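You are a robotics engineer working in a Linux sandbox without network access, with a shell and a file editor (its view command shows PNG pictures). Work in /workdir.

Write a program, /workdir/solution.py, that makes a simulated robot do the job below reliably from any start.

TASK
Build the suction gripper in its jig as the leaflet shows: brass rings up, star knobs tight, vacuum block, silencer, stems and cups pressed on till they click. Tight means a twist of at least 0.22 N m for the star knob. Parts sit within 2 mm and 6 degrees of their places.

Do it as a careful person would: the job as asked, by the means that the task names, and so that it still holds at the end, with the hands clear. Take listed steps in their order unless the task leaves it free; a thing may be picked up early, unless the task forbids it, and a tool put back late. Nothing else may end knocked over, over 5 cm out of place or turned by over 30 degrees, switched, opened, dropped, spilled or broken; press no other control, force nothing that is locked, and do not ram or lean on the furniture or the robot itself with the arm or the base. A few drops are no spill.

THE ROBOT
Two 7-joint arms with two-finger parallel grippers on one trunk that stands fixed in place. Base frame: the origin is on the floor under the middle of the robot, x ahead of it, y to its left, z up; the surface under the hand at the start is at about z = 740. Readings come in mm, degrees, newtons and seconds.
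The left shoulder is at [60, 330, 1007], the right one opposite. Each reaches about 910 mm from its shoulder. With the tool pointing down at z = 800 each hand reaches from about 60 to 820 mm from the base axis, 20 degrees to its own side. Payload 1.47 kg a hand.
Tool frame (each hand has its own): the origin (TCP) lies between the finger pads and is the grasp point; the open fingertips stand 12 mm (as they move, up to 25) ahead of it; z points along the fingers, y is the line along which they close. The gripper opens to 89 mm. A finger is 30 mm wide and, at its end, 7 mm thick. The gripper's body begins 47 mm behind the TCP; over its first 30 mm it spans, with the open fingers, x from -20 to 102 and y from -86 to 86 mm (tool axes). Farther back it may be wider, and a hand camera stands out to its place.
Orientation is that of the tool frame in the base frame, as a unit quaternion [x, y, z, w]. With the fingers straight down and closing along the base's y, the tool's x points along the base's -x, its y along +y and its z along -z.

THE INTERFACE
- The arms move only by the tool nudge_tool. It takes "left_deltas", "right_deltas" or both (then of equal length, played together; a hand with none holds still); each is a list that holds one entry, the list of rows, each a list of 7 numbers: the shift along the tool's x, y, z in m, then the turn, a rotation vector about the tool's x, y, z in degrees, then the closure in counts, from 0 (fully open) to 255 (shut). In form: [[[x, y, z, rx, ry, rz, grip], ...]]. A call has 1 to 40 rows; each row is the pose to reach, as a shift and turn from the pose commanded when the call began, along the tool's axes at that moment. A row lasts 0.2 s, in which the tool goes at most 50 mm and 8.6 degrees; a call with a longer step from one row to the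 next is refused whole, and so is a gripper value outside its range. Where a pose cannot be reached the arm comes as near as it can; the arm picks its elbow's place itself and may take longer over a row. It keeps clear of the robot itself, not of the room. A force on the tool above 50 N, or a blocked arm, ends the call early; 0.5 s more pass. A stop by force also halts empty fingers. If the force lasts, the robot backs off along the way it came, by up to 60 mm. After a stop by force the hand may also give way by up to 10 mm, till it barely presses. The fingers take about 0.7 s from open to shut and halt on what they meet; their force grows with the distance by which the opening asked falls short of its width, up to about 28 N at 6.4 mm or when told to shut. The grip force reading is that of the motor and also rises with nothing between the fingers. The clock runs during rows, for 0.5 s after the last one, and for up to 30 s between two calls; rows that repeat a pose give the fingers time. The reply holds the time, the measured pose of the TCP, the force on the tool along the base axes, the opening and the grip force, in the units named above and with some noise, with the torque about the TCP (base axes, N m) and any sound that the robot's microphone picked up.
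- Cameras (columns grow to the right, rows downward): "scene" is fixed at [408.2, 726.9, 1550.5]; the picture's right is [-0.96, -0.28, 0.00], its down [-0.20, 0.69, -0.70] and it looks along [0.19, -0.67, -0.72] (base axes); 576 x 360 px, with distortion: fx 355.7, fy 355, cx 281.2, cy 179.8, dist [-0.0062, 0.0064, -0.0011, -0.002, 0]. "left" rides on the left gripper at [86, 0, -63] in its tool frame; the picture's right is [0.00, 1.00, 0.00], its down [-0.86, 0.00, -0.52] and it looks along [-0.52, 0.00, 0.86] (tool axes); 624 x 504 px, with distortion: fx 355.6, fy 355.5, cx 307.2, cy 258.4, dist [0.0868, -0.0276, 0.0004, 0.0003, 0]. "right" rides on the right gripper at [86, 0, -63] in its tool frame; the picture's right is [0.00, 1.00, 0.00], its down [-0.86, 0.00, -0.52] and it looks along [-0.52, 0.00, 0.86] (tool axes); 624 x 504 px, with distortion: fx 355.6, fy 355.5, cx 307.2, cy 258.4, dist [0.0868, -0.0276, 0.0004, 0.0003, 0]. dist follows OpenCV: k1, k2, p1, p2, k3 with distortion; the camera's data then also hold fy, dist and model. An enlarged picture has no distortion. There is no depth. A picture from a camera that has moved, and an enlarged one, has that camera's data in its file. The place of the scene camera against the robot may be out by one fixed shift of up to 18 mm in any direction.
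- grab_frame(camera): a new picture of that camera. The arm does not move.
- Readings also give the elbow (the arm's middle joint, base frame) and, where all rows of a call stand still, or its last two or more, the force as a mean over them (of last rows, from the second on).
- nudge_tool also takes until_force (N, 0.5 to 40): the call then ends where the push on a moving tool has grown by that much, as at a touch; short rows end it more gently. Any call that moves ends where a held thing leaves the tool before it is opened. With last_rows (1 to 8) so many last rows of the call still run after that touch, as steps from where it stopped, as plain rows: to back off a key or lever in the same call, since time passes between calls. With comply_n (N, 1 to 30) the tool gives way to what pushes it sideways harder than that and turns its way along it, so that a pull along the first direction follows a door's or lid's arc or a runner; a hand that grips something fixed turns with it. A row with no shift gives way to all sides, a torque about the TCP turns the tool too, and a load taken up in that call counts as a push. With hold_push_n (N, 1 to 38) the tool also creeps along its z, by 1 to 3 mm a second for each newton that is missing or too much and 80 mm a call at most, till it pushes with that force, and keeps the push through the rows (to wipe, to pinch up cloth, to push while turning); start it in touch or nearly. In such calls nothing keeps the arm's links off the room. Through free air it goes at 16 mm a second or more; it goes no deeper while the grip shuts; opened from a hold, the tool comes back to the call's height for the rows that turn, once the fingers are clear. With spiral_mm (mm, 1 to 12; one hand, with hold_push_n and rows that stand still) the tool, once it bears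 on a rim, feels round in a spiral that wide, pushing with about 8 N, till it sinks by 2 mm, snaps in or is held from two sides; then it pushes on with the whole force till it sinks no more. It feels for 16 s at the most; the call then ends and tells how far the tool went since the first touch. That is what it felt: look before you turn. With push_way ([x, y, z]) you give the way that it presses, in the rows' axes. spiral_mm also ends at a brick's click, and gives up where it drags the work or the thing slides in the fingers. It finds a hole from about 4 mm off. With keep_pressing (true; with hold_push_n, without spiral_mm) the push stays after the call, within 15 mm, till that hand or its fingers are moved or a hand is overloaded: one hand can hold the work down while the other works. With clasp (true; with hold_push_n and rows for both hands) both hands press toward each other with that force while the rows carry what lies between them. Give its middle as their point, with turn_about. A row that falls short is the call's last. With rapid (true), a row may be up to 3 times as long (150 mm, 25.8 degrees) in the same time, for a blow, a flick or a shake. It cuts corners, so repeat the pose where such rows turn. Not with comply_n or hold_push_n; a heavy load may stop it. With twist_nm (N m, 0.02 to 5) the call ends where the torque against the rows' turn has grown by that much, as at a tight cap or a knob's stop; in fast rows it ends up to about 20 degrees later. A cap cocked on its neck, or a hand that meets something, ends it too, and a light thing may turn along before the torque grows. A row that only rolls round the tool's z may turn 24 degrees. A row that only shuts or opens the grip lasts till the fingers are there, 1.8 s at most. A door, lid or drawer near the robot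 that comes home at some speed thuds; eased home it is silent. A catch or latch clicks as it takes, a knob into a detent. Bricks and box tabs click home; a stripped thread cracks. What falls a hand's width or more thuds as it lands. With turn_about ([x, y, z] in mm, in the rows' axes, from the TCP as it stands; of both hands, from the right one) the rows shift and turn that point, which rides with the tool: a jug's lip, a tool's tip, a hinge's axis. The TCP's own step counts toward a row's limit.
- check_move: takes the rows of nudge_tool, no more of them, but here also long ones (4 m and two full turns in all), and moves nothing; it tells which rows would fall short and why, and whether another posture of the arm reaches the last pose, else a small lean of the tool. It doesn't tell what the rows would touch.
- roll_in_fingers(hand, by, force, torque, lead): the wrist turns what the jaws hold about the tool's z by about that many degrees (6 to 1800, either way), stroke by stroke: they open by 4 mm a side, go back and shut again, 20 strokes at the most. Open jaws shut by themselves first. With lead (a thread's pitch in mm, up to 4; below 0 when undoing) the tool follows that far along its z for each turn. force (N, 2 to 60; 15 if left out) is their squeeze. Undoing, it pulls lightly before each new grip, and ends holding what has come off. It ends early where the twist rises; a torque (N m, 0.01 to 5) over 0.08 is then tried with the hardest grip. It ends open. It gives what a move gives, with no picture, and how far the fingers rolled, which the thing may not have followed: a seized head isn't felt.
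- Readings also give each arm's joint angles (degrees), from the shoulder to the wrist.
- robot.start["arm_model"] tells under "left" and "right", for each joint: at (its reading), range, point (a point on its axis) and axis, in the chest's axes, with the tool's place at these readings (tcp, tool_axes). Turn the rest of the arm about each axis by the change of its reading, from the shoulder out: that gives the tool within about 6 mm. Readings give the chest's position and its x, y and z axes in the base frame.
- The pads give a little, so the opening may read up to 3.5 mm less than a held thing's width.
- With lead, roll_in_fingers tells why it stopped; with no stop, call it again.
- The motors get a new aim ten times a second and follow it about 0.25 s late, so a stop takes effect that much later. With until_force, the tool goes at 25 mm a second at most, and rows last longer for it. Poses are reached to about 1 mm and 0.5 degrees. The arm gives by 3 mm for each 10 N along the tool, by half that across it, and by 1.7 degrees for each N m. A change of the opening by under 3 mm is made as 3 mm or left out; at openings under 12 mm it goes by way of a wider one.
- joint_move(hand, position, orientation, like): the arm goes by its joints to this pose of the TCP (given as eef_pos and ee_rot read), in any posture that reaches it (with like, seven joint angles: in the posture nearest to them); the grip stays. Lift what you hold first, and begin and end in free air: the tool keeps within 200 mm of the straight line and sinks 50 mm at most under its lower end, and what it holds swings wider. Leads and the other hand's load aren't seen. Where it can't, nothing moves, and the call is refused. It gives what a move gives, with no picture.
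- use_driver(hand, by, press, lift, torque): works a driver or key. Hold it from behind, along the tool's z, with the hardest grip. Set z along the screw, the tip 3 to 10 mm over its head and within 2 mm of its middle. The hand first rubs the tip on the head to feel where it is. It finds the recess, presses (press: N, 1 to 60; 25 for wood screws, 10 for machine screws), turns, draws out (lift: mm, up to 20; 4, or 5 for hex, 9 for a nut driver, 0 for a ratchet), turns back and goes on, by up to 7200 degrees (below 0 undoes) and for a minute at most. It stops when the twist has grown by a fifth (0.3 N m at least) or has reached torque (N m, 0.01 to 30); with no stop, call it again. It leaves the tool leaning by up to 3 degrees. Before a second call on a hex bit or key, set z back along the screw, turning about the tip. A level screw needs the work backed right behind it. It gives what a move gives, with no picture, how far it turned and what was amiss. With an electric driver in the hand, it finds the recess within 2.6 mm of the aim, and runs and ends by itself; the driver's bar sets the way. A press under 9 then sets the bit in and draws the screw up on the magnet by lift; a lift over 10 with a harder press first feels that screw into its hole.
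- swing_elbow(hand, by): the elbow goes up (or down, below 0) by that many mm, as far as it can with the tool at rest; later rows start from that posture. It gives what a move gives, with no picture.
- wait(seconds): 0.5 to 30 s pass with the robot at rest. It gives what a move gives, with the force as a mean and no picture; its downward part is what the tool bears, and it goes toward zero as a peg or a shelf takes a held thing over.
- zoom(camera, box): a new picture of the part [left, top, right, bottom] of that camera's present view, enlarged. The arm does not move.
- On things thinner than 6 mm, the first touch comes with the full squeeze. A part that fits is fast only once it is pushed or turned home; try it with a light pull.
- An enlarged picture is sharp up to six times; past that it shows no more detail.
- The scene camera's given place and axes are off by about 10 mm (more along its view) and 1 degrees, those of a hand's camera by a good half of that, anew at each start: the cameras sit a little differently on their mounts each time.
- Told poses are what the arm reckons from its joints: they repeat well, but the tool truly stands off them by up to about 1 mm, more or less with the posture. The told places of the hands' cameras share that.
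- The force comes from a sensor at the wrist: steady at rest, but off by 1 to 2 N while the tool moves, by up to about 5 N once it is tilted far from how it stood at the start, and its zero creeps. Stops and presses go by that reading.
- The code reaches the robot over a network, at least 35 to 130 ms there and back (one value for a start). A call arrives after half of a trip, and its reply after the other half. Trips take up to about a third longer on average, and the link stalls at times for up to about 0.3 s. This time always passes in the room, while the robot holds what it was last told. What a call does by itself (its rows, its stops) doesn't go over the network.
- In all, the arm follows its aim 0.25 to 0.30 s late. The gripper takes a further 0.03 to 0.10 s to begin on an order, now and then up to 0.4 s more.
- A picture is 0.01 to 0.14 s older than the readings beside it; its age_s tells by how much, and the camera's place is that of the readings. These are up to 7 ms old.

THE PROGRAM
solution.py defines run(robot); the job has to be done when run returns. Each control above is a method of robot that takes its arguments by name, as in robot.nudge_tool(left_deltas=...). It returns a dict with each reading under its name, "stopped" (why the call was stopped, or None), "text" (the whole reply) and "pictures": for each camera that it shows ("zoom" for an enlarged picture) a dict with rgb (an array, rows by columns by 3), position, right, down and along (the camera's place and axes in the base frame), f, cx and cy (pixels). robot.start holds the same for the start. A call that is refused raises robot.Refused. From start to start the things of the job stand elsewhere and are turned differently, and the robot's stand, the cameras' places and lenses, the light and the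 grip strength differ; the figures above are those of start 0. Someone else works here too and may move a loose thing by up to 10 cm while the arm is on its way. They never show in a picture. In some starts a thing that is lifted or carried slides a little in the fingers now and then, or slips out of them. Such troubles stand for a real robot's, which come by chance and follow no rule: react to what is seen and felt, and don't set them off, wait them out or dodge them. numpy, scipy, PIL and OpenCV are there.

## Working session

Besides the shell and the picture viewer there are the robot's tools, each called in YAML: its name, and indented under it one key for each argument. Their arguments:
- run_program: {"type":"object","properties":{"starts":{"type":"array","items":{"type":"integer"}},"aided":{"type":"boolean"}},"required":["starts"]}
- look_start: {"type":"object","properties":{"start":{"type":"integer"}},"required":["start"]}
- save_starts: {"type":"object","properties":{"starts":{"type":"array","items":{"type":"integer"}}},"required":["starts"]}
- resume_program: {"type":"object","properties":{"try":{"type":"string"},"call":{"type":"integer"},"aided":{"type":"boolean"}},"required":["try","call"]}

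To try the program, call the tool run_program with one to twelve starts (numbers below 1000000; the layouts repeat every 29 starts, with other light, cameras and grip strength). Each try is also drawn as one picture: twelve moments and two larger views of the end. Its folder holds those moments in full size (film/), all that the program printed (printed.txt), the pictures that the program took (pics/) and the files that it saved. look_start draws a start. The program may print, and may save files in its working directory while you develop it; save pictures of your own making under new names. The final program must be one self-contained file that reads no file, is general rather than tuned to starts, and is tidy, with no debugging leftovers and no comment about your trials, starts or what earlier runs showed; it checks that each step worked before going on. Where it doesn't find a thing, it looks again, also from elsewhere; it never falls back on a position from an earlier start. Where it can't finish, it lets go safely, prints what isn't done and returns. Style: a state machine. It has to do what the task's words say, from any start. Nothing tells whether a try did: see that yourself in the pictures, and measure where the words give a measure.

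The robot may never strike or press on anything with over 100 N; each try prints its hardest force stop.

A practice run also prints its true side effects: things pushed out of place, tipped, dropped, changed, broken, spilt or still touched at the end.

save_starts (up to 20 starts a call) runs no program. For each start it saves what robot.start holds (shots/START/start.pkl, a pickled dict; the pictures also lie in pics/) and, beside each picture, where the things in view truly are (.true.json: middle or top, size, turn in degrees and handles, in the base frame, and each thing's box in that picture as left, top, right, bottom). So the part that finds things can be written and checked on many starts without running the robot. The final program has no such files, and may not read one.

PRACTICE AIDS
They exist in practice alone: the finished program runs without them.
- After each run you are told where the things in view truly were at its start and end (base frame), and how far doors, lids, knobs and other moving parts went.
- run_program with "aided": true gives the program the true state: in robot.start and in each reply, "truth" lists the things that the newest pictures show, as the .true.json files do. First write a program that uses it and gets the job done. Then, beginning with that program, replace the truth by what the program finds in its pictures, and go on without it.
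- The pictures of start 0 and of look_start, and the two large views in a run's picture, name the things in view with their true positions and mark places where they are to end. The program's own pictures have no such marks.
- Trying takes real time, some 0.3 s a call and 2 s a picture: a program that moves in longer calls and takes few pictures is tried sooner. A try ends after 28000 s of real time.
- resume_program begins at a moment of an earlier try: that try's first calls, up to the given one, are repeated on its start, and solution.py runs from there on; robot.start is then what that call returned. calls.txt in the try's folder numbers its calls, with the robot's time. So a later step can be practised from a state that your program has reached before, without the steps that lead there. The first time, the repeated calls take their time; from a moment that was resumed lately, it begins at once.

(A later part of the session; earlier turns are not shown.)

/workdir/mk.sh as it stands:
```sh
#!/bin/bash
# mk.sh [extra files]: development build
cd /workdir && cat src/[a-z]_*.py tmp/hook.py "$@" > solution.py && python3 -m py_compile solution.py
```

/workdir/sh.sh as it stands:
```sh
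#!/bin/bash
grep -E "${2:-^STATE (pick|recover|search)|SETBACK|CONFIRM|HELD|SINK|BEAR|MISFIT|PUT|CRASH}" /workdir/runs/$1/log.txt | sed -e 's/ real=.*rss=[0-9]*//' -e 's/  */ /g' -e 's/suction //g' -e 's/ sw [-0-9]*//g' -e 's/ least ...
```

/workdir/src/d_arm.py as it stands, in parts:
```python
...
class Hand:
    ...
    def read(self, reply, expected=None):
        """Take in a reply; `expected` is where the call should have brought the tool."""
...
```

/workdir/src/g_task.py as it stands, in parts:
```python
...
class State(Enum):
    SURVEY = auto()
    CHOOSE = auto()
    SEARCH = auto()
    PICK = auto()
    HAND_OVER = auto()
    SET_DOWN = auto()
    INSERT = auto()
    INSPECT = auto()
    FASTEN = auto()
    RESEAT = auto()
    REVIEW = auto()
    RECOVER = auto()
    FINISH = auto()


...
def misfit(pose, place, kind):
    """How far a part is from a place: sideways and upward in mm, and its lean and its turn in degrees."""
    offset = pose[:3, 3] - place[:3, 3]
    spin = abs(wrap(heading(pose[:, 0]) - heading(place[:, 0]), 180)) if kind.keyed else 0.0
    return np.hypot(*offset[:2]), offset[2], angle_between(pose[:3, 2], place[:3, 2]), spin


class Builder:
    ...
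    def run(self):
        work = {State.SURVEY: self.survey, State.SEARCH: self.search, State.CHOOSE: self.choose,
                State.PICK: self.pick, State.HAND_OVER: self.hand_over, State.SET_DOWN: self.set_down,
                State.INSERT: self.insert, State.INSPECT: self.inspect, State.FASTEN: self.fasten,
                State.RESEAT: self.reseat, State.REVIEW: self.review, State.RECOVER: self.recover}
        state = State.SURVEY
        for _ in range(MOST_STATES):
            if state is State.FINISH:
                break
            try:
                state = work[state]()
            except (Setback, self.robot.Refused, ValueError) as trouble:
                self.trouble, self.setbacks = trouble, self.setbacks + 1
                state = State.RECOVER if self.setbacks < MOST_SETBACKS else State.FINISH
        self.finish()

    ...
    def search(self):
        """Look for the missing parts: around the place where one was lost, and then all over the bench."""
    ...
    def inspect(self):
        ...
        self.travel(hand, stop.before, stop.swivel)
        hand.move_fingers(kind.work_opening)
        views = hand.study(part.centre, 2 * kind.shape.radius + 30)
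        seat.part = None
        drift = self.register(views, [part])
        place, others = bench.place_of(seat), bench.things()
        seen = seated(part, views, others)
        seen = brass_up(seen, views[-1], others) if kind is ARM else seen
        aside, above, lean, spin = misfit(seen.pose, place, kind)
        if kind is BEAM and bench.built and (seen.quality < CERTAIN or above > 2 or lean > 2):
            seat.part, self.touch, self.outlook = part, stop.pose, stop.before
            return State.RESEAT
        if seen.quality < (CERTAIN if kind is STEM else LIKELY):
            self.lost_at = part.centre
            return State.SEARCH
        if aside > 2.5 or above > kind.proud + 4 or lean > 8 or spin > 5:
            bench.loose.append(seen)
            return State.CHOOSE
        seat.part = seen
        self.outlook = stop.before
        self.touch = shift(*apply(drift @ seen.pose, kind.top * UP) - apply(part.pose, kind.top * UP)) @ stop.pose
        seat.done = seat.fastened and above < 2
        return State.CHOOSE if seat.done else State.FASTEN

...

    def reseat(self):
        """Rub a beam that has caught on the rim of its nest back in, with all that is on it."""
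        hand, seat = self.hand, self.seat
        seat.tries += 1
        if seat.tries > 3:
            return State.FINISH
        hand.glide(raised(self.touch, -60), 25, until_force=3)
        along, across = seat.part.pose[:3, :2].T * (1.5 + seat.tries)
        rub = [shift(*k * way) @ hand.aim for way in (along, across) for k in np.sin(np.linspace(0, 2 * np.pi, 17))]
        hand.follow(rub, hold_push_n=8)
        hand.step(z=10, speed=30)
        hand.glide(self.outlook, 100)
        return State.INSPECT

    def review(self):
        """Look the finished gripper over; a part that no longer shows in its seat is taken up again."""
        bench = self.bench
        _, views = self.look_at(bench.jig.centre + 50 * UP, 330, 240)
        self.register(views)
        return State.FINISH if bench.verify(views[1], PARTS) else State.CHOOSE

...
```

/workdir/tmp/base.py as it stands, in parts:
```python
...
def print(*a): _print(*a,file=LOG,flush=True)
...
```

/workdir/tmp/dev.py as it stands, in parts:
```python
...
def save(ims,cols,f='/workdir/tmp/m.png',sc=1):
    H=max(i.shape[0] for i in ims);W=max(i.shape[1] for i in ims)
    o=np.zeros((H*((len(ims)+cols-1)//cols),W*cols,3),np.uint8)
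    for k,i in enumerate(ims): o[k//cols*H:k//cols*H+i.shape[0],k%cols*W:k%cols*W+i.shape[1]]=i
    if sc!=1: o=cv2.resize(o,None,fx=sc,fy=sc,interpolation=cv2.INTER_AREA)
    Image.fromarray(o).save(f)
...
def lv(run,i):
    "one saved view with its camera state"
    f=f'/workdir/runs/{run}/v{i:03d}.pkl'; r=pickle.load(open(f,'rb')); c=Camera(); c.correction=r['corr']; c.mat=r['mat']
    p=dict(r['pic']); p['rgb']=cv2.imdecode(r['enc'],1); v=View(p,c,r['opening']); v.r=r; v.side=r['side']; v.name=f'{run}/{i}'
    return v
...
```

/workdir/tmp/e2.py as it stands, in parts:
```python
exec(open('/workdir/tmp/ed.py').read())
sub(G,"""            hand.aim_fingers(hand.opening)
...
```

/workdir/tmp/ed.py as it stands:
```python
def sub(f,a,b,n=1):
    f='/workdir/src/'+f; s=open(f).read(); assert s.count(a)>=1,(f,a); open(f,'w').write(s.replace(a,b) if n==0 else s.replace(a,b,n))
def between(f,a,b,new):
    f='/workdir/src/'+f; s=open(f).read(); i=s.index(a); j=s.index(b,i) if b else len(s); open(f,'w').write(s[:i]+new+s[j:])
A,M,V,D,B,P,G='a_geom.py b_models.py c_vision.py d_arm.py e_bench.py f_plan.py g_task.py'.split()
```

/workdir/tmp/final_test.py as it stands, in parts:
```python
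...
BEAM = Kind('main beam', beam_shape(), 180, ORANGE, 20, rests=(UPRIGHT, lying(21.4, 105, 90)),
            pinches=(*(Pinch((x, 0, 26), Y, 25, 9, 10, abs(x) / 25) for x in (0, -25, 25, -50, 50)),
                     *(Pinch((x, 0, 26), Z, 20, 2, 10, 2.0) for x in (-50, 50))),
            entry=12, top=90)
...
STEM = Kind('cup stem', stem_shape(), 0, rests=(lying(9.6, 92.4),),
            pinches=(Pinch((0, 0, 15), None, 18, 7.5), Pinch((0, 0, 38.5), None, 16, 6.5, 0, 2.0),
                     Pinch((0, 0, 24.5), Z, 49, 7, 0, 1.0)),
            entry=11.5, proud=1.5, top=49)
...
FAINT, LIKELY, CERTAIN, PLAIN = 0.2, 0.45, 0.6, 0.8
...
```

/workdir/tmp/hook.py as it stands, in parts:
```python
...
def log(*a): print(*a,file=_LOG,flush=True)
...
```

```bash
cd /workdir; grep -E "STATE|SETBACK|MISFIT|SEATED|SINK|reseat|tighten|screw|CRASH" runs/052_start52/log.txt | sed 's/rss=[0-9]*//; s/J \[[^]]*\]//; s/err \[[^]]*\]//' | cut -c1-150 | head -90
```

```text
STATE choose t=537.5 call 0 real=38 cpu=0  
STATE pick t=537.5 call 0 real=38 cpu=1  star knob l at [492. 238. 751.] q 0.73 tilt 0 w 38/50 sw 0 cost 0.0 least 1.0 -> seat [469.  85. 809.] tilt 0
STATE insert t=549.8 call 8 real=48 cpu=1  
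SETBACK Setback('a part has left its seat')
STATE recover t=552.7 call 12 real=52 cpu=1  Setback('a part has left its seat')
STATE set_down t=554.9 call 13 real=54 cpu=2  
STATE search t=562.5 call 18 real=61 cpu=2  
STATE choose t=567.0 call 22 real=71 cpu=7  
STATE inspect t=567.0 call 22 real=71 cpu=7  
  SEATED q 0.70 
  MISFIT main beam [3.6 6.6 0.3 2.9]
STATE reseat t=577.3 call 26 real=77 cpu=7  
    582.7 #27 l reseat [468.6   2.  826.3]  F [-0.5 -0.3  1.2] T 0.01 op 0.0  stopped in row 19 (left hand): TOUCH
    590.2 #28 l reseat [470.3   0.3 825.8]  F [ 0.4 -1.   5.8] T 0.01 op 0.0  
    591.4 #29 l reseat [468.5   1.9 831.1]  F [ 0.  -0.6  0.1] T 0.0 op 0.0  
    593.1 #30 l reseat [468.8   1.5 911. ]  F [-0.3 -0.3  0.1] T 0.0 op 0.0  
STATE inspect t=593.1 call 30 real=98 cpu=7  
  SEATED q 0.70 
  MISFIT main beam [3.4 6.5 0.5 2.8]
STATE reseat t=594.3 call 33 real=101 cpu=8  
    599.6 #34 l reseat [469.5   2.5 826.1]  F [ 0.  -0.7  1. ] T 0.0 op 0.0  stopped in row 19 (left hand): TOUCH
    607.1 #35 l reseat [471.4   0.  825.7]  F [ 1.5 -2.8  5. ] T 0.02 op 0.0  
    608.4 #36 l reseat [469.5   1.8 831.1]  F [-0.2 -0.4  0.3] T 0.01 op 0.0  
    610.1 #37 l reseat [468.6   1.7 911. ]  F [ 0.  -0.5  0. ] T 0.0 op 0.0  
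STATE inspect t=610.1 call 37 real=123 cpu=8  
  SEATED q 0.70 
  MISFIT main beam [3.4 6.3 0.5 2.9]
STATE reseat t=611.2 call 40 real=125 cpu=9  
    616.6 #41 l reseat [469.4   2.4 826.4]  F [-0.4 -0.4  1. ] T 0.01 op 0.0  stopped in row 19 (left hand): TOUCH
    624.0 #42 l reseat [471.9  -0.3 826. ]  F [ 1.1 -2.6  5.5] T 0.01 op 0.0  
    625.3 #43 l reseat [469.7   1.9 832.3]  F [-0.1 -0.6  0.1] T 0.01 op 0.0  
    627.0 #44 l reseat [468.8   2.2 910.4]  F [-0.1 -0.2  0. ] T 0.01 op 0.0  
STATE inspect t=627.0 call 44 real=147 cpu=9  
  SEATED q 0.70 
  MISFIT main beam [3.3 6.1 0.5 2.9]
STATE reseat t=628.1 call 47 real=150 cpu=9  
```

```bash
cd /workdir && ls runs/052_start52/v*.pkl | wc -l; python3 - <<'E'
exec(open('/workdir/tmp/dev.py').read())
n=len(glob.glob('runs/052_start52/v*.pkl'))
vs=[lv('052_start52',i) for i in (2,3,n-2,n-1)]
save([(255*(v.rgb/255.)**.7).astype(np.uint8) for v in vs],2)
E
```

```text
15
```

View /workdir/tmp/m.png

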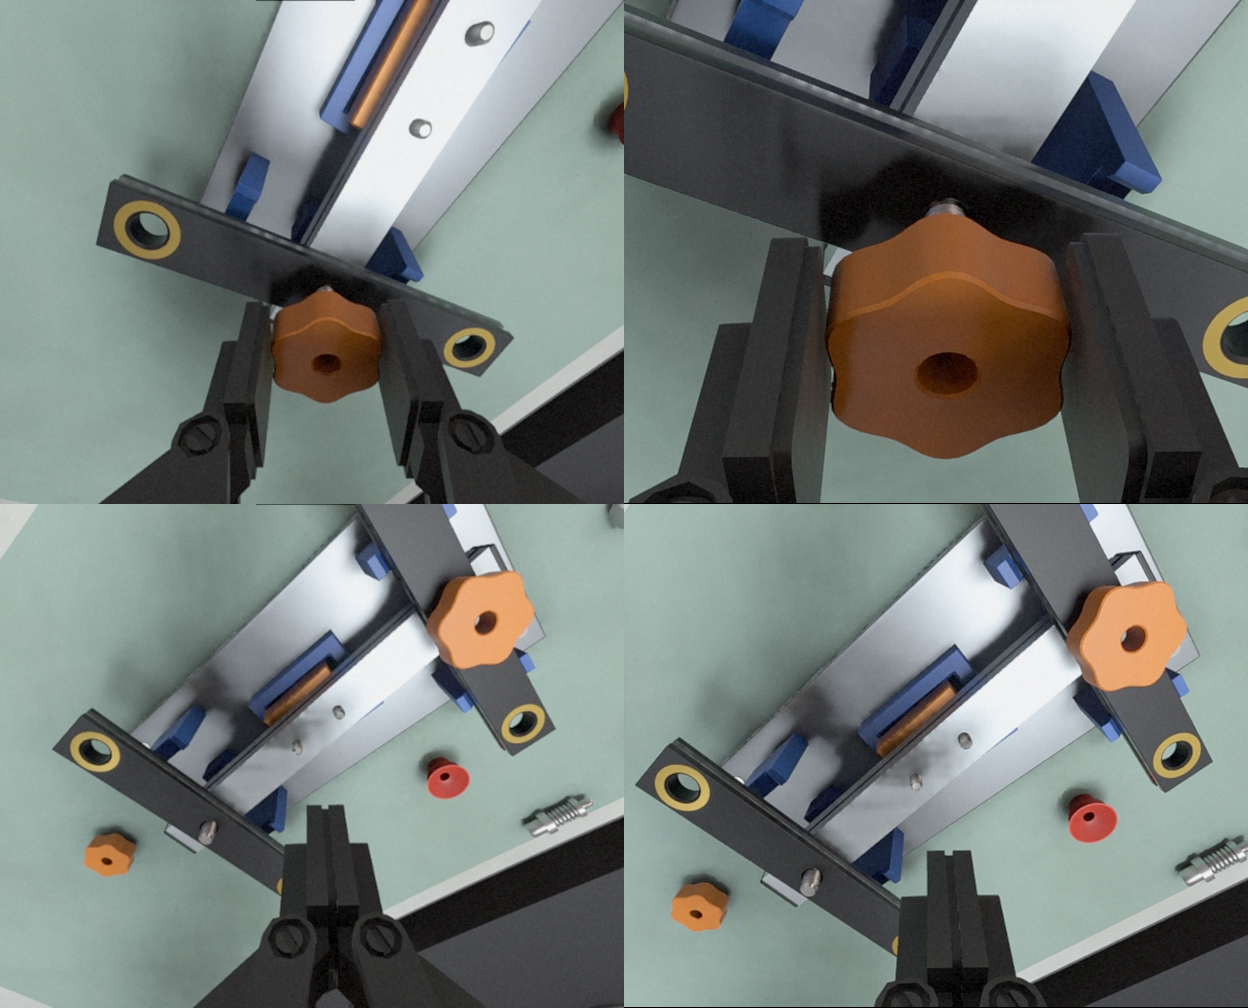

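```bash
cd /workdir && cat > tmp/e3.py <<'E'
exec(open('/workdir/tmp/ed.py').read())
between(G,"    def reseat(self):","    def review(self):","")
sub(G,"    RESEAT = auto()\n","")
sub(G,"State.RESEAT: self.reseat, ","")
between(G,"        aside, above, lean, spin = misfit(seen.pose, place, kind)\n        if kind is BEAM","        seat.part = seen\n",'''        aside, above, lean, spin = misfit(seen.pose, place, kind)
        found = seen.quality > (CERTAIN if kind is STEM else LIKELY)
        if not found or aside > 2.5 or above > kind.proud + 4 or lean > 8 or spin > 5:
            if any(other.parent is seat and other.kind.proud and other.fastened for other in bench.seats):
                return State.FINISH
            if found:
                bench.loose.append(seen)
                return State.CHOOSE
            self.lost_at = part.centre
            return State.SEARCH
''')
E
python3 tmp/e3.py; sed -n '/def inspect/,/def fasten/p' src/g_task.py; grep -h -A7 "STATE choose" runs/0[34]*/log.txt | grep -c "xx"; for f in runs/0[34]*/log.txt; do awk -v f=$f '/left its seat/&&/SETBACK/{w=1} w&&/SEATED/{q=$0} w&&/MISFIT/&&q{print substr(f,6,11),q,$0; w=0;q=""}' $f; done | cut -c1-150
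```

```text
    def inspect(self):
        """See from above whether the part stands in its seat."""
        bench, seat = self.bench, self.seat
        part, kind = seat.part, seat.kind
        stop, hand = self.planner.from_above(apply(part.pose, kind.top * UP), kind.work_opening, part)
        if stop is None:
            raise Setback('there is no room over the part')
        self.travel(hand, stop.before, stop.swivel)
        hand.move_fingers(kind.work_opening)
        views = hand.study(part.centre, 2 * kind.shape.radius + 30)
        seat.part = None
        drift = self.register(views, [part])
        place, others = bench.place_of(seat), bench.things()
        seen = seated(part, views, others)
        seen = brass_up(seen, views[-1], others) if kind is ARM else seen
        aside, above, lean, spin = misfit(seen.pose, place, kind)
        found = seen.quality > (CERTAIN if kind is STEM else LIKELY)
        if not found or aside > 2.5 or above > kind.proud + 4 or lean > 8 or spin > 5:
            if any(other.parent is seat and other.kind.proud and other.fastened for other in bench.seats):
                return State.FINISH
            if found:
                bench.loose.append(seen)
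                return State.CHOOSE
            self.lost_at = part.centre
            return State.SEARCH
        seat.part = seen
        self.outlook = stop.before
        self.touch = shift(*apply(drift @ seen.pose, kind.top * UP) - apply(part.pose, kind.top * UP)) @ stop.pose
        seat.done = seat.fastened and above < 2
        return State.CHOOSE if seat.done else State.FASTEN

    def fasten(self):
0
048_start47   SEATED q 0.84    MISFIT main beam [0.4 0.  0.  0.1]
049_start52   SEATED q 0.54    MISFIT cross arm [ 2.9 10.7  9.8  2.8]
```

```bash
cd /workdir && ./mk.sh && awk 'length>120' src/*.py; cp -r src old/src_053
```

```text
(no output)
```

run_program:
  starts: [58,59,60,61,62,63,64]

```text
start 58: the program ran to its end; ended at 1309 s after 708 calls; force stops 0; side effects: none; picture: runs/053_start58/film.png
truly, at the start (base frame, mm): main beam middle [543.0, 333.0, 769.0], turned 84.0 degrees; cross arm middle [714.0, 187.0, 746.0], turned -131.0 degrees; cross arm middle [847.0, 394.0, 746.0], turned 155.0 degrees; cup stem middle [740.0, -317.0, 749.0], turned -76.0 degrees; suction cup middle [783.0, -76.0, 751.0], turned -116.0 degrees; cup stem middle [473.0, -315.0, 749.0], turned 98.0 degrees; suction cup middle [727.0, -400.0, 751.0], turned -54.0 degrees; star knob middle [460.0, 64.0, 751.0], turned -134.0 degrees; cup stem middle [770.0, -160.0, 749.0], turned -64.0 degrees; suction cup middle [529.0, -65.0, 751.0], turned -42.0 degrees; cup stem middle [449.0, -69.0, 749.0], turned 150.0 degrees; suction cup middle [478.0, -179.0, 751.0], turned 17.0 degrees; star knob middle [708.0, -40.0, 751.0], turned -77.0 degrees; vacuum block middle [631.0, -492.0, 752.0], turned 147.0 degrees; silencer middle [832.0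, -247.0, 748.0], turned -33.0 degrees
truly, at the end (base frame, mm): main beam middle [620.0, 0.0, 783.0], turned -90.0 degrees; cross arm middle [620.0, -85.0, 796.0], turned -90.0 degrees; cross arm middle [620.0, 85.0, 796.0], turned 90.0 degrees; cup stem middle [550.0, -85.0, 815.0], turned 124.0 degrees; suction cup middle [550.0, 85.0, 842.0], turned -116.0 degrees; cup stem middle [690.0, 85.0, 815.0], turned -100.0 degrees; suction cup middle [550.0, -85.0, 842.0], turned -55.0 degrees; star knob middle [621.0, 85.0, 813.0], turned -163.0 degrees; cup stem middle [550.0, 85.0, 815.0], turned -170.0 degrees; suction cup middle [690.0, -85.0, 842.0], turned -42.0 degrees; cup stem middle [690.0, -85.0, 815.0], turned -116.0 degrees; suction cup middle [690.0, 85.0, 842.0], turned -6.0 degrees; star knob middle [620.0, -85.0, 813.0], turned -105.0 degrees; vacuum block middle [620.0, 0.0, 802.0], turned 90.0 degrees; silencer middle [620.0, 0.0, 823.0], turned -90.0 degrees
The suction gripper is built.

start 59: the program ran to its end; ended at 1320 s after 711 calls; force stops 0; side effects: none; picture: runs/053_start59/film.png
truly, at the start (base frame, mm): main beam middle [360.0, 133.0, 769.0], turned -140.0 degrees; cross arm middle [453.0, 296.0, 746.0], turned -94.0 degrees; cross arm middle [578.0, 354.0, 746.0], turned 8.0 degrees; cup stem middle [579.0, -356.0, 749.0], turned -91.0 degrees; suction cup middle [551.0, 118.0, 751.0], turned 114.0 degrees; cup stem middle [278.0, 2.0, 749.0], turned -171.0 degrees; suction cup middle [600.0, -113.0, 751.0], turned 63.0 degrees; star knob middle [537.0, 489.0, 751.0], turned 61.0 degrees; cup stem middle [660.0, -146.0, 749.0], turned -177.0 degrees; suction cup middle [421.0, -183.0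, 751.0], turned 35.0 degrees; cup stem middle [437.0, -277.0, 749.0], turned 173.0 degrees; suction cup middle [285.0, -223.0, 751.0], turned 90.0 degrees; star knob middle [315.0, 274.0, 751.0], turned 104.0 degrees; vacuum block middle [360.0, -155.0, 752.0], turned -85.0 degrees; silencer middle [584.0, -12.0, 748.0], turned -139.0 degrees; worn cups bin middle [790.0, -400.0, 802.0], turned -90.0 degrees
truly, at the end (base frame, mm): main beam middle [470.0, 50.0, 783.0], turned -90.0 degrees; cross arm middle [469.0, -35.0, 796.0], turned 90.0 degrees; cross arm middle [470.0, 135.0, 796.0], turned 89.0 degrees; cup stem middle [400.0, 136.0, 815.0], turned -133.0 degrees; suction cup middle [400.0, 136.0, 842.0], turned -176.0 degrees; cup stem middle [540.0, 135.0, 815.0], turned 86.0 degrees; suction cup middle [539.0, -35.0, 842.0], turned 67.0 degrees; star knob middle [471.0, 135.0, 813.0], turned 10.0 degrees; cup stem middle [399.0, -34.0, 815.0], turned 131.0 degrees; suction cup middle [540.0, 135.0, 842.0], turned 36.0 degrees; cup stem middle [539.0, -35.0, 815.0], turned -101.0 degrees; suction cup middle [399.0, -34.0, 842.0], turned 88.0 degrees; star knob middle [469.0, -35.0, 813.0], turned 75.0 degrees; vacuum block middle [470.0, 50.0, 802.0], turned -91.0 degrees; silencer middle [470.0, 50.0, 823.0], turned 145.0 degrees
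The suction gripper is built.

start 60: the program ran to its end; ended at 1255 s after 659 calls; force stops 0; side effects: none; picture: runs/053_start60/film.png
truly, at the start (base frame, mm): main beam middle [287.0, 124.0, 769.0], turned -102.0 degrees; cross arm middle [583.0, 82.0, 746.0], turned 175.0 degrees; cross arm middle [441.0, 339.0, 746.0], turned 5.0 degrees; cup stem middle [420.0, -364.0, 749.0], turned -159.0 degrees; suction cup middle [597.0, -176.0, 751.0], turned -100.0 degrees; cup stem middle [352.0, -256.0, 749.0], turned 147.0 degrees; suction cup middle [345.0, -348.0, 751.0], turned -62.0 degrees; star knob middle [577.0, 435.0, 751.0], turned 1.0 degrees; cup stem middle [273.0, -248.0, 749.0], turned -117.0 degrees; suction cup middle [593.0, -364.0, 751.0], turned 151.0 degrees; cup stem middle [493.0, -201.0, 749.0], turned 143.0 degrees; suction cup middle [307.0, -141.0, 751.0], turned 146.0 degrees; star knob middle [372.0, 361.0, 751.0], turned -175.0 degrees; vacuum block middle [325.0, -66.0, 752.0], turned 20.0 degrees; silencer middle [414.0, -430.0, 748.0], turned -117.0 degrees; gripper leaflet middle [781.0, -148.0, 873.0], turned -82.0 degrees
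truly, at the end (base frame, mm): main beam middle [470.0, -50.0, 783.0], turned -91.0 degrees; cross arm middle [469.0, -135.0, 796.0], turned -90.0 degrees; cross arm middle [471.0, 35.0, 796.0], turned 90.0 degrees; cup stem middle [401.0, 35.0, 815.0], turned 137.0 degrees; suction cup middle [539.0, -135.0, 842.0], turned -101.0 degrees; cup stem middle [539.0, -135.0, 815.0], turned -101.0 degrees; suction cup middle [401.0, 35.0, 842.0], turned -63.0 degrees; star knob middle [471.0, 35.0, 813.0], turned -45.0 degrees; cup stem middle [541.0, 35.0, 815.0], turned 60.0 degrees; suction cup middle [399.0, -134.0, 842.0], turned 149.0 degrees; cup stem middle [399.0, -134.0, 815.0], turned 130.0 degrees; suction cup middle [541.0, 35.0, 842.0], turned 145.0 degrees; star knob middle [469.0, -135.0, 813.0], turned 134.0 degrees; vacuum block middle [470.0, -50.0, 802.0], turned 89.0 degrees; silencer middle [470.0, -50.0, 823.0], turned -169.0 degrees
The suction gripper is built.

start 61: the program ran to its end; ended at 1295 s after 671 calls; force stops 0; side effects: none; picture: runs/053_start61/film.png
truly, at the start (base frame, mm): main beam middle [438.0, -61.0, 769.0], turned -106.0 degrees; cross arm middle [530.0, -34.0, 746.0], turned 171.0 degrees; cross arm middle [724.0, 300.0, 746.0], turned -145.0 degrees; cup stem middle [584.0, -354.0, 749.0], turned -98.0 degrees; suction cup middle [497.0, -431.0, 751.0], turned 79.0 degrees; cup stem middle [765.0, -100.0, 749.0], turned -18.0 degrees; suction cup middle [536.0, -257.0, 751.0], turned -121.0 degrees; star knob middle [764.0, 23.0, 751.0], turned -32.0 degrees; cup stem middle [462.0, -255.0, 749.0], turned -143.0 degrees; suction cup middle [436.0, -329.0, 751.0], turned -72.0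 degrees; cup stem middle [506.0, -333.0, 749.0], turned -117.0 degrees; suction cup middle [751.0, -194.0, 751.0], turned 146.0 degrees; star knob middle [520.0, 337.0, 751.0], turned -105.0 degrees; vacuum block middle [611.0, -544.0, 752.0], turned 92.0 degrees; silencer middle [705.0, -384.0, 748.0], turned 34.0 degrees
truly, at the end (base frame, mm): main beam middle [620.0, -100.0, 783.0], turned 90.0 degrees; cross arm middle [620.0, -185.0, 796.0], turned 90.0 degrees; cross arm middle [620.0, -15.0, 796.0], turned -90.0 degrees; cup stem middle [550.0, -185.0, 815.0], turned 131.0 degrees; suction cup middle [550.0, -185.0, 842.0], turned 78.0 degrees; cup stem middle [690.0, -15.0, 815.0], turned -90.0 degrees; suction cup middle [690.0, -185.0, 842.0], turned -120.0 degrees; star knob middle [620.0, -185.0, 813.0], turned -105.0 degrees; cup stem middle [690.0, -185.0, 815.0], turned -105.0 degrees; suction cup middle [690.0, -15.0, 842.0], turned 138.0 degrees; cup stem middle [550.0, -15.0, 815.0], turned 127.0 degrees; suction cup middle [550.0, -15.0, 842.0], turned 146.0 degrees; star knob middle [621.0, -15.0, 813.0], turned -164.0 degrees; vacuum block middle [620.0, -100.0, 802.0], turned -90.0 degrees; silencer middle [620.0, -100.0, 823.0], turned 145.0 degrees
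The suction gripper is built.

start 62: the program ran to its end; ended at 1241 s after 668 calls; force stops 0; side effects: none; picture: runs/053_start62/film.png
truly, at the start (base frame, mm): main beam middle [329.0, 245.0, 769.0], turned -78.0 degrees; cross arm middle [464.0, 98.0, 746.0], turned -90.0 degrees; cross arm middle [609.0, 226.0, 746.0], turned 49.0 degrees; cup stem middle [557.0, -395.0, 749.0], turned 120.0 degrees; suction cup middle [300.0, 7.0, 751.0], turned 122.0 degrees; cup stem middle [309.0, -215.0, 749.0], turned -85.0 degrees; suction cup middle [337.0, -111.0, 751.0], turned 130.0 degrees; star knob middle [488.0, 234.0, 751.0], turned 120.0 degrees; cup stem middle [371.0, -439.0, 749.0], turned -150.0 degrees; suction cup middle [312.0, -490.0, 751.0], turned -146.0 degrees; cup stem middle [314.0, -316.0, 749.0], turned -110.0 degrees; suction cup middle [576.0, -505.0, 751.0], turned 25.0 degrees; star knob middle [567.0, -87.0, 751.0], turned -2.0 degrees; vacuum block middle [403.0, -290.0, 752.0], turned -85.0 degrees; silencer middle [473.0, -458.0, 748.0], turned -54.0 degrees; gripper leaflet middle [808.0, -23.0, 873.0], turned -90.0 degrees
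truly, at the end (base frame, mm): main beam middle [470.0, -100.0, 783.0], turned 90.0 degrees; cross arm middle [470.0, -185.0, 796.0], turned 90.0 degrees; cross arm middle [470.0, -15.0, 796.0], turned 89.0 degrees; cup stem middle [400.0, -14.0, 815.0], turned 147.0 degrees; suction cup middle [540.0, -16.0, 842.0], turned 140.0 degrees; cup stem middle [540.0, -16.0, 815.0], turned 71.0 degrees; suction cup middle [540.0, -185.0, 842.0], turned 131.0 degrees; star knob middle [470.0, -15.0, 813.0], turned 77.0 degrees; cup stem middle [540.0, -185.0, 815.0], turned -102.0 degrees; suction cup middle [400.0, -185.0, 842.0], turned -147.0 degrees; cup stem middle [400.0, -185.0, 815.0], turned 115.0 degrees; suction cup middle [400.0, -14.0, 842.0], turned 25.0 degrees; star knob middle [470.0, -185.0, 813.0], turned -45.0 degrees; vacuum block middle [470.0, -100.0, 802.0], turned 90.0 degrees; silencer middle [470.0, -100.0, 823.0], turned -179.0 degrees
The suction gripper is built.

start 63: the program ran to its end; ended at 1252 s after 672 calls; force stops 0; side effects: none; picture: runs/053_start63/film.png
truly, at the start (base frame, mm): main beam middle [367.0, 403.0, 769.0], turned -80.0 degrees; cross arm middle [695.0, 229.0, 746.0], turned 154.0 degrees; cross arm middle [497.0, 366.0, 746.0], turned 124.0 degrees; cup stem middle [453.0, -372.0, 749.0], turned -125.0 degrees; suction cup middle [537.0, -282.0, 751.0], turned -103.0 degrees; cup stem middle [545.0, -199.0, 749.0], turned -69.0 degrees; suction cup middle [705.0, -172.0, 751.0], turned 48.0 degrees; star knob middle [391.0, 186.0, 751.0], turned -136.0 degrees; cup stem middle [679.0, -45.0, 749.0], turned -73.0 degrees; suction cup middle [712.0, 48.0, 751.0], turned -64.0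 degrees; cup stem middle [393.0, -5.0, 749.0], turned -153.0 degrees; suction cup middle [428.0, -91.0, 751.0], turned 28.0 degrees; star knob middle [464.0, 525.0, 751.0], turned -172.0 degrees; vacuum block middle [685.0, -275.0, 752.0], turned -17.0 degrees; silencer middle [516.0, -349.0, 748.0], turned -29.0 degrees
truly, at the end (base frame, mm): main beam middle [570.0, 50.0, 783.0], turned -90.0 degrees; cross arm middle [569.0, -35.0, 796.0], turned 90.0 degrees; cross arm middle [571.0, 135.0, 796.0], turned 89.0 degrees; cup stem middle [501.0, 136.0, 815.0], turned 150.0 degrees; suction cup middle [501.0, 136.0, 842.0], turned -103.0 degrees; cup stem middle [639.0, -35.0, 815.0], turned -105.0 degrees; suction cup middle [499.0, -34.0, 842.0], turned 48.0 degrees; star knob middle [569.0, -35.0, 813.0], turned -164.0 degrees; cup stem middle [499.0, -34.0, 815.0], turned 178.0 degrees; suction cup middle [639.0, -35.0, 842.0], turned -64.0 degrees; cup stem middle [641.0, 135.0, 815.0], turned 101.0 degrees; suction cup middle [641.0, 135.0, 842.0], turned 28.0 degrees; star knob middle [571.0, 135.0, 813.0], turned 136.0 degrees; vacuum block middle [570.0, 50.0, 802.0], turned 90.0 degrees; silencer middle [570.0, 50.0, 823.0], turned 166.0 degrees
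The suction gripper is built.

start 64: the program ran to its end; ended at 1253 s after 688 calls; force stops 0; side effects: none; picture: runs/053_start64/film.png
truly, at the start (base frame, mm): main beam middle [373.0, 161.0, 769.0], turned 91.0 degrees; cross arm middle [537.0, 413.0, 746.0], turned -62.0 degrees; cross arm middle [551.0, 269.0, 746.0], turned -129.0 degrees; cup stem middle [492.0, -141.0, 749.0], turned 137.0 degrees; suction cup middle [452.0, 22.0, 751.0], turned -174.0 degrees; cup stem middle [659.0, 44.0, 749.0], turned 104.0 degrees; suction cup middle [477.0, -267.0, 751.0], turned 45.0 degrees; star knob middle [470.0, 111.0, 751.0], turned 152.0 degrees; cup stem middle [669.0, -152.0, 749.0], turned -162.0 degrees; suction cup middle [463.0, -45.0, 751.0], turned 14.0 degrees; cup stem middle [399.0, -296.0, 749.0], turned -129.0 degrees; suction cup middle [683.0, -395.0, 751.0], turned -73.0 degrees; star knob middle [663.0, 157.0, 751.0], turned 121.0 degrees; vacuum block middle [679.0, -488.0, 752.0], turned 27.0 degrees; silencer middle [668.0, -74.0, 748.0], turned 30.0 degrees; gripper leaflet middle [816.0, -137.0, 873.0], turned -90.0 degrees
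truly, at the end (base frame, mm): main beam middle [570.0, -50.0, 783.0], turned 90.0 degrees; cross arm middle [570.0, 35.0, 796.0], turned 90.0 degrees; cross arm middle [570.0, -135.0, 796.0], turned 90.0 degrees; cup stem middle [500.0, -135.0, 815.0], turned -163.0 degrees; suction cup middle [640.0, 35.0, 842.0], turned -174.0 degrees; cup stem middle [640.0, 35.0, 815.0], turned 111.0 degrees; suction cup middle [500.0, -135.0, 842.0], turned 45.0 degrees; star knob middle [570.0, -135.0, 813.0], turned 135.0 degrees; cup stem middle [640.0, -134.0, 815.0], turned -71.0 degrees; suction cup middle [640.0, -134.0, 842.0], turned 15.0 degrees; cup stem middle [500.0, 35.0, 815.0], turned 146.0 degrees; suction cup middle [500.0, 35.0, 842.0], turned -73.0 degrees; star knob middle [571.0, 35.0, 813.0], turned 76.0 degrees; vacuum block middle [570.0, -50.0, 802.0], turned -90.0 degrees; silencer middle [570.0, -50.0, 823.0], turned 165.0 degrees
The suction gripper is built.
```

```bash
cd /workdir && ./dg.sh 053 2>&1 | cut -c1-260; cat > tw.sh <<'E'
#!/bin/bash
# tw.sh runprefix : the tightening strokes
python3 - $1 <<'P'
import glob,re,sys
for f in sorted(glob.glob(f'/workdir/runs/{sys.argv[1]}*/log.txt')):
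    out=[];cur=[];roll=[]
    for l in open(f):
        if 'fingers rolled' in l: roll.append(re.search(r'rolled: (\S+)',l).group(1)[:-2]+('T' if 'rose' in l else '')+('F' if 'limit' in l else ''))
        elif ' tighten ' in l:
            F=[float(x) for x in re.search(r' F \[([^]]*)\]',l).group(1).split()]; cur.append((float(re.search(r' T (\S+)',l).group(1)),max(map(abs,F))))
        elif l.startswith('STATE') and cur:
            out.append(f"{'+'.join(roll)} n{len(cur)} {[t for t,_ in cur[-3:]]} F{max(f for _,f in cur):.0f}"); cur=[];roll=[]
    print(f[-19:-8],' | '.join(out))
P
E
chmod +x tw.sh; ./tw.sh 053; python3 tmp/tu.py runs/053_* | paste -sd' ' | sed 's/ \(0[0-9][0-9]_start\)/\n\1/g' | sed 's/tilt.*rigid//' | cut -c1-120
```

```text
053_start58 finish t=1305.9 call 707 real=1682 cpu=146 rss=370 
   ev T:knob@62 [arm@77 EMPTY] S@87 T:stem@459
   h 0.4 -1.1 0.2 0.3 0.2 0.1 -0.0 -0.4 1.6 -1.5 -1.1 -0.0 0.4 X-0.9 -0.8  | N 20 25 24 13 19 27 29 26 23 31
053_start59 finish t=1314.3 call 710 real=1689 cpu=146 rss=387 
   ev T:silencer@63 [stem@394 DROP] S@405
   h 0.1 -1.0 -1.2 0.2 0.2 0.5 0.6 -1.0 -0.6 -0.6 -1.1 0.0 0.0 -0.4 XXXXXXXXXXXX2.6  | N 23 20 19 24 25 19 17 28 17 s12! 29
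053_start60 finish t=1251.4 call 658 real=1595 cpu=132 rss=383 
   ev T:stem@64 [block@234 DROP] S@237
   h 0.0 -0.8 -0.3 0.4 -0.0 0.5 0.3 -0.9 0.0 -0.8 -0.5 -0.4 0.3 X-0.2 -0.0  | N 34 22 18 14 18 29 26 16 25 20
053_start61 finish t=1291.6 call 670 real=1668 cpu=157 rss=376 
   ev T:silencer@254 gone@312 S@316
   h -0.2 0.4 -0.4 -0.0 0.5 -0.4 -0.7 -0.7 -0.3 -0.8 -0.9 -0.9 0.9 -1.1 -0.2  | N 19 20 13 19 25 15 29 27 s0! 20 22
053_start62 finish t=1237.9 call 667 real=1591 cpu=124 rss=386 
   ev T:stem@437 heard:thud [stem@445 DROP] S@449
   h 0.2 -1.0 -0.7 -0.1 0.2 XXX1.2 X0.2 -0.6 -0.9 -0.6 -0.6 -0.3 0.3 XX0.1 0.1  | N 28 16 16 16 18 15 27 18 26 32
053_start63 finish t=1248.2 call 671 real=1612 cpu=148 rss=375 
   ev T:stem@62 gone@62 S@67
   h -0.4 0.2 -0.2 -0.1 -0.1 0.2 X0.6 -0.7 -0.8 -1.1 -1.3 -0.5 0.2 -0.2 0.1  | N 30 21 21 19 27 23 22 26 25 23
053_start64 finish t=1250.2 call 687 real=1553 cpu=129 rss=380 
   ev T:stem@62 T:stem@77 T:stem@90
   h 0.3 -0.2 -0.2 0.0 1.1 0.6 X0.9 -0.6 -0.3 -0.7 -0.6 -0.2 -0.0 0.2 -0.3  | N 28 28 14 14 11 18 22 18 34 24
053_start58 701+701+701 n19 [0.26, 0.26, 0.31] F3 | 701+701+701 n16 [0.25, 0.22, 0.35] F2
053_start59 701+701+701 n17 [0.28, 0.33, 0.36] F1 | 700+701+701 n17 [0.2, 0.27, 0.31] F2
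053_start60 701+701+701 n18 [0.27, 0.28, 0.35] F3 | 701+701+701 n18 [0.25, 0.29, 0.36] F1
053_start61 701+701+701 n18 [0.28, 0.28, 0.36] F4 | 701+701+701 n19 [0.29, 0.31, 0.37] F2
053_start62 701+701+701 n20 [0.29, 0.3, 0.36] F2 | 701+701+701 n18 [0.27, 0.25, 0.35] F1
053_start63 701+701+701 n21 [0.15, 0.26, 0.34] F3 | 701+701+701 n16 [0.19, 0.31, 0.32] F1
053_start64 701+701+701 n19 [0.29, 0.3, 0.36] F1 | 701+701+701 n16 [0.25, 0.3, 0.32] F3
053_start58  [-0. -0.] -0.18       worst 0.9
053_start59  [0.2 0. ] -0.41       worst 1.0
053_start60  [ 0.2 -0.2] -0.52       worst 1.4
053_start61  [ 0.2 -0.2] -0.16       worst 0.8
053_start62  [ 0.2 -0. ] -0.23       worst 0.9
053_start63  [ 0.2 -0. ] -0.42       worst 1.3
053_start64  [ 0.3 -0. ] 0.01       worst 0.9
```

```bash
cd /workdir && ls && diff -r src old/src_053 && wc -l src/*.py && awk 'length>120' src/*.py | wc -l
```

```text
__pycache__
cl.sh
dg.sh
f.sh
lg.sh
log.txt
mk.sh
old
pics
runs
sh.sh
shots
solution.py
src
start0
tmp
tw.sh
   214 src/a_geom.py
   213 src/b_models.py
   648 src/c_vision.py
   219 src/d_arm.py
   156 src/e_bench.py
   466 src/f_plan.py
   492 src/g_task.py
  2408 total
0
```

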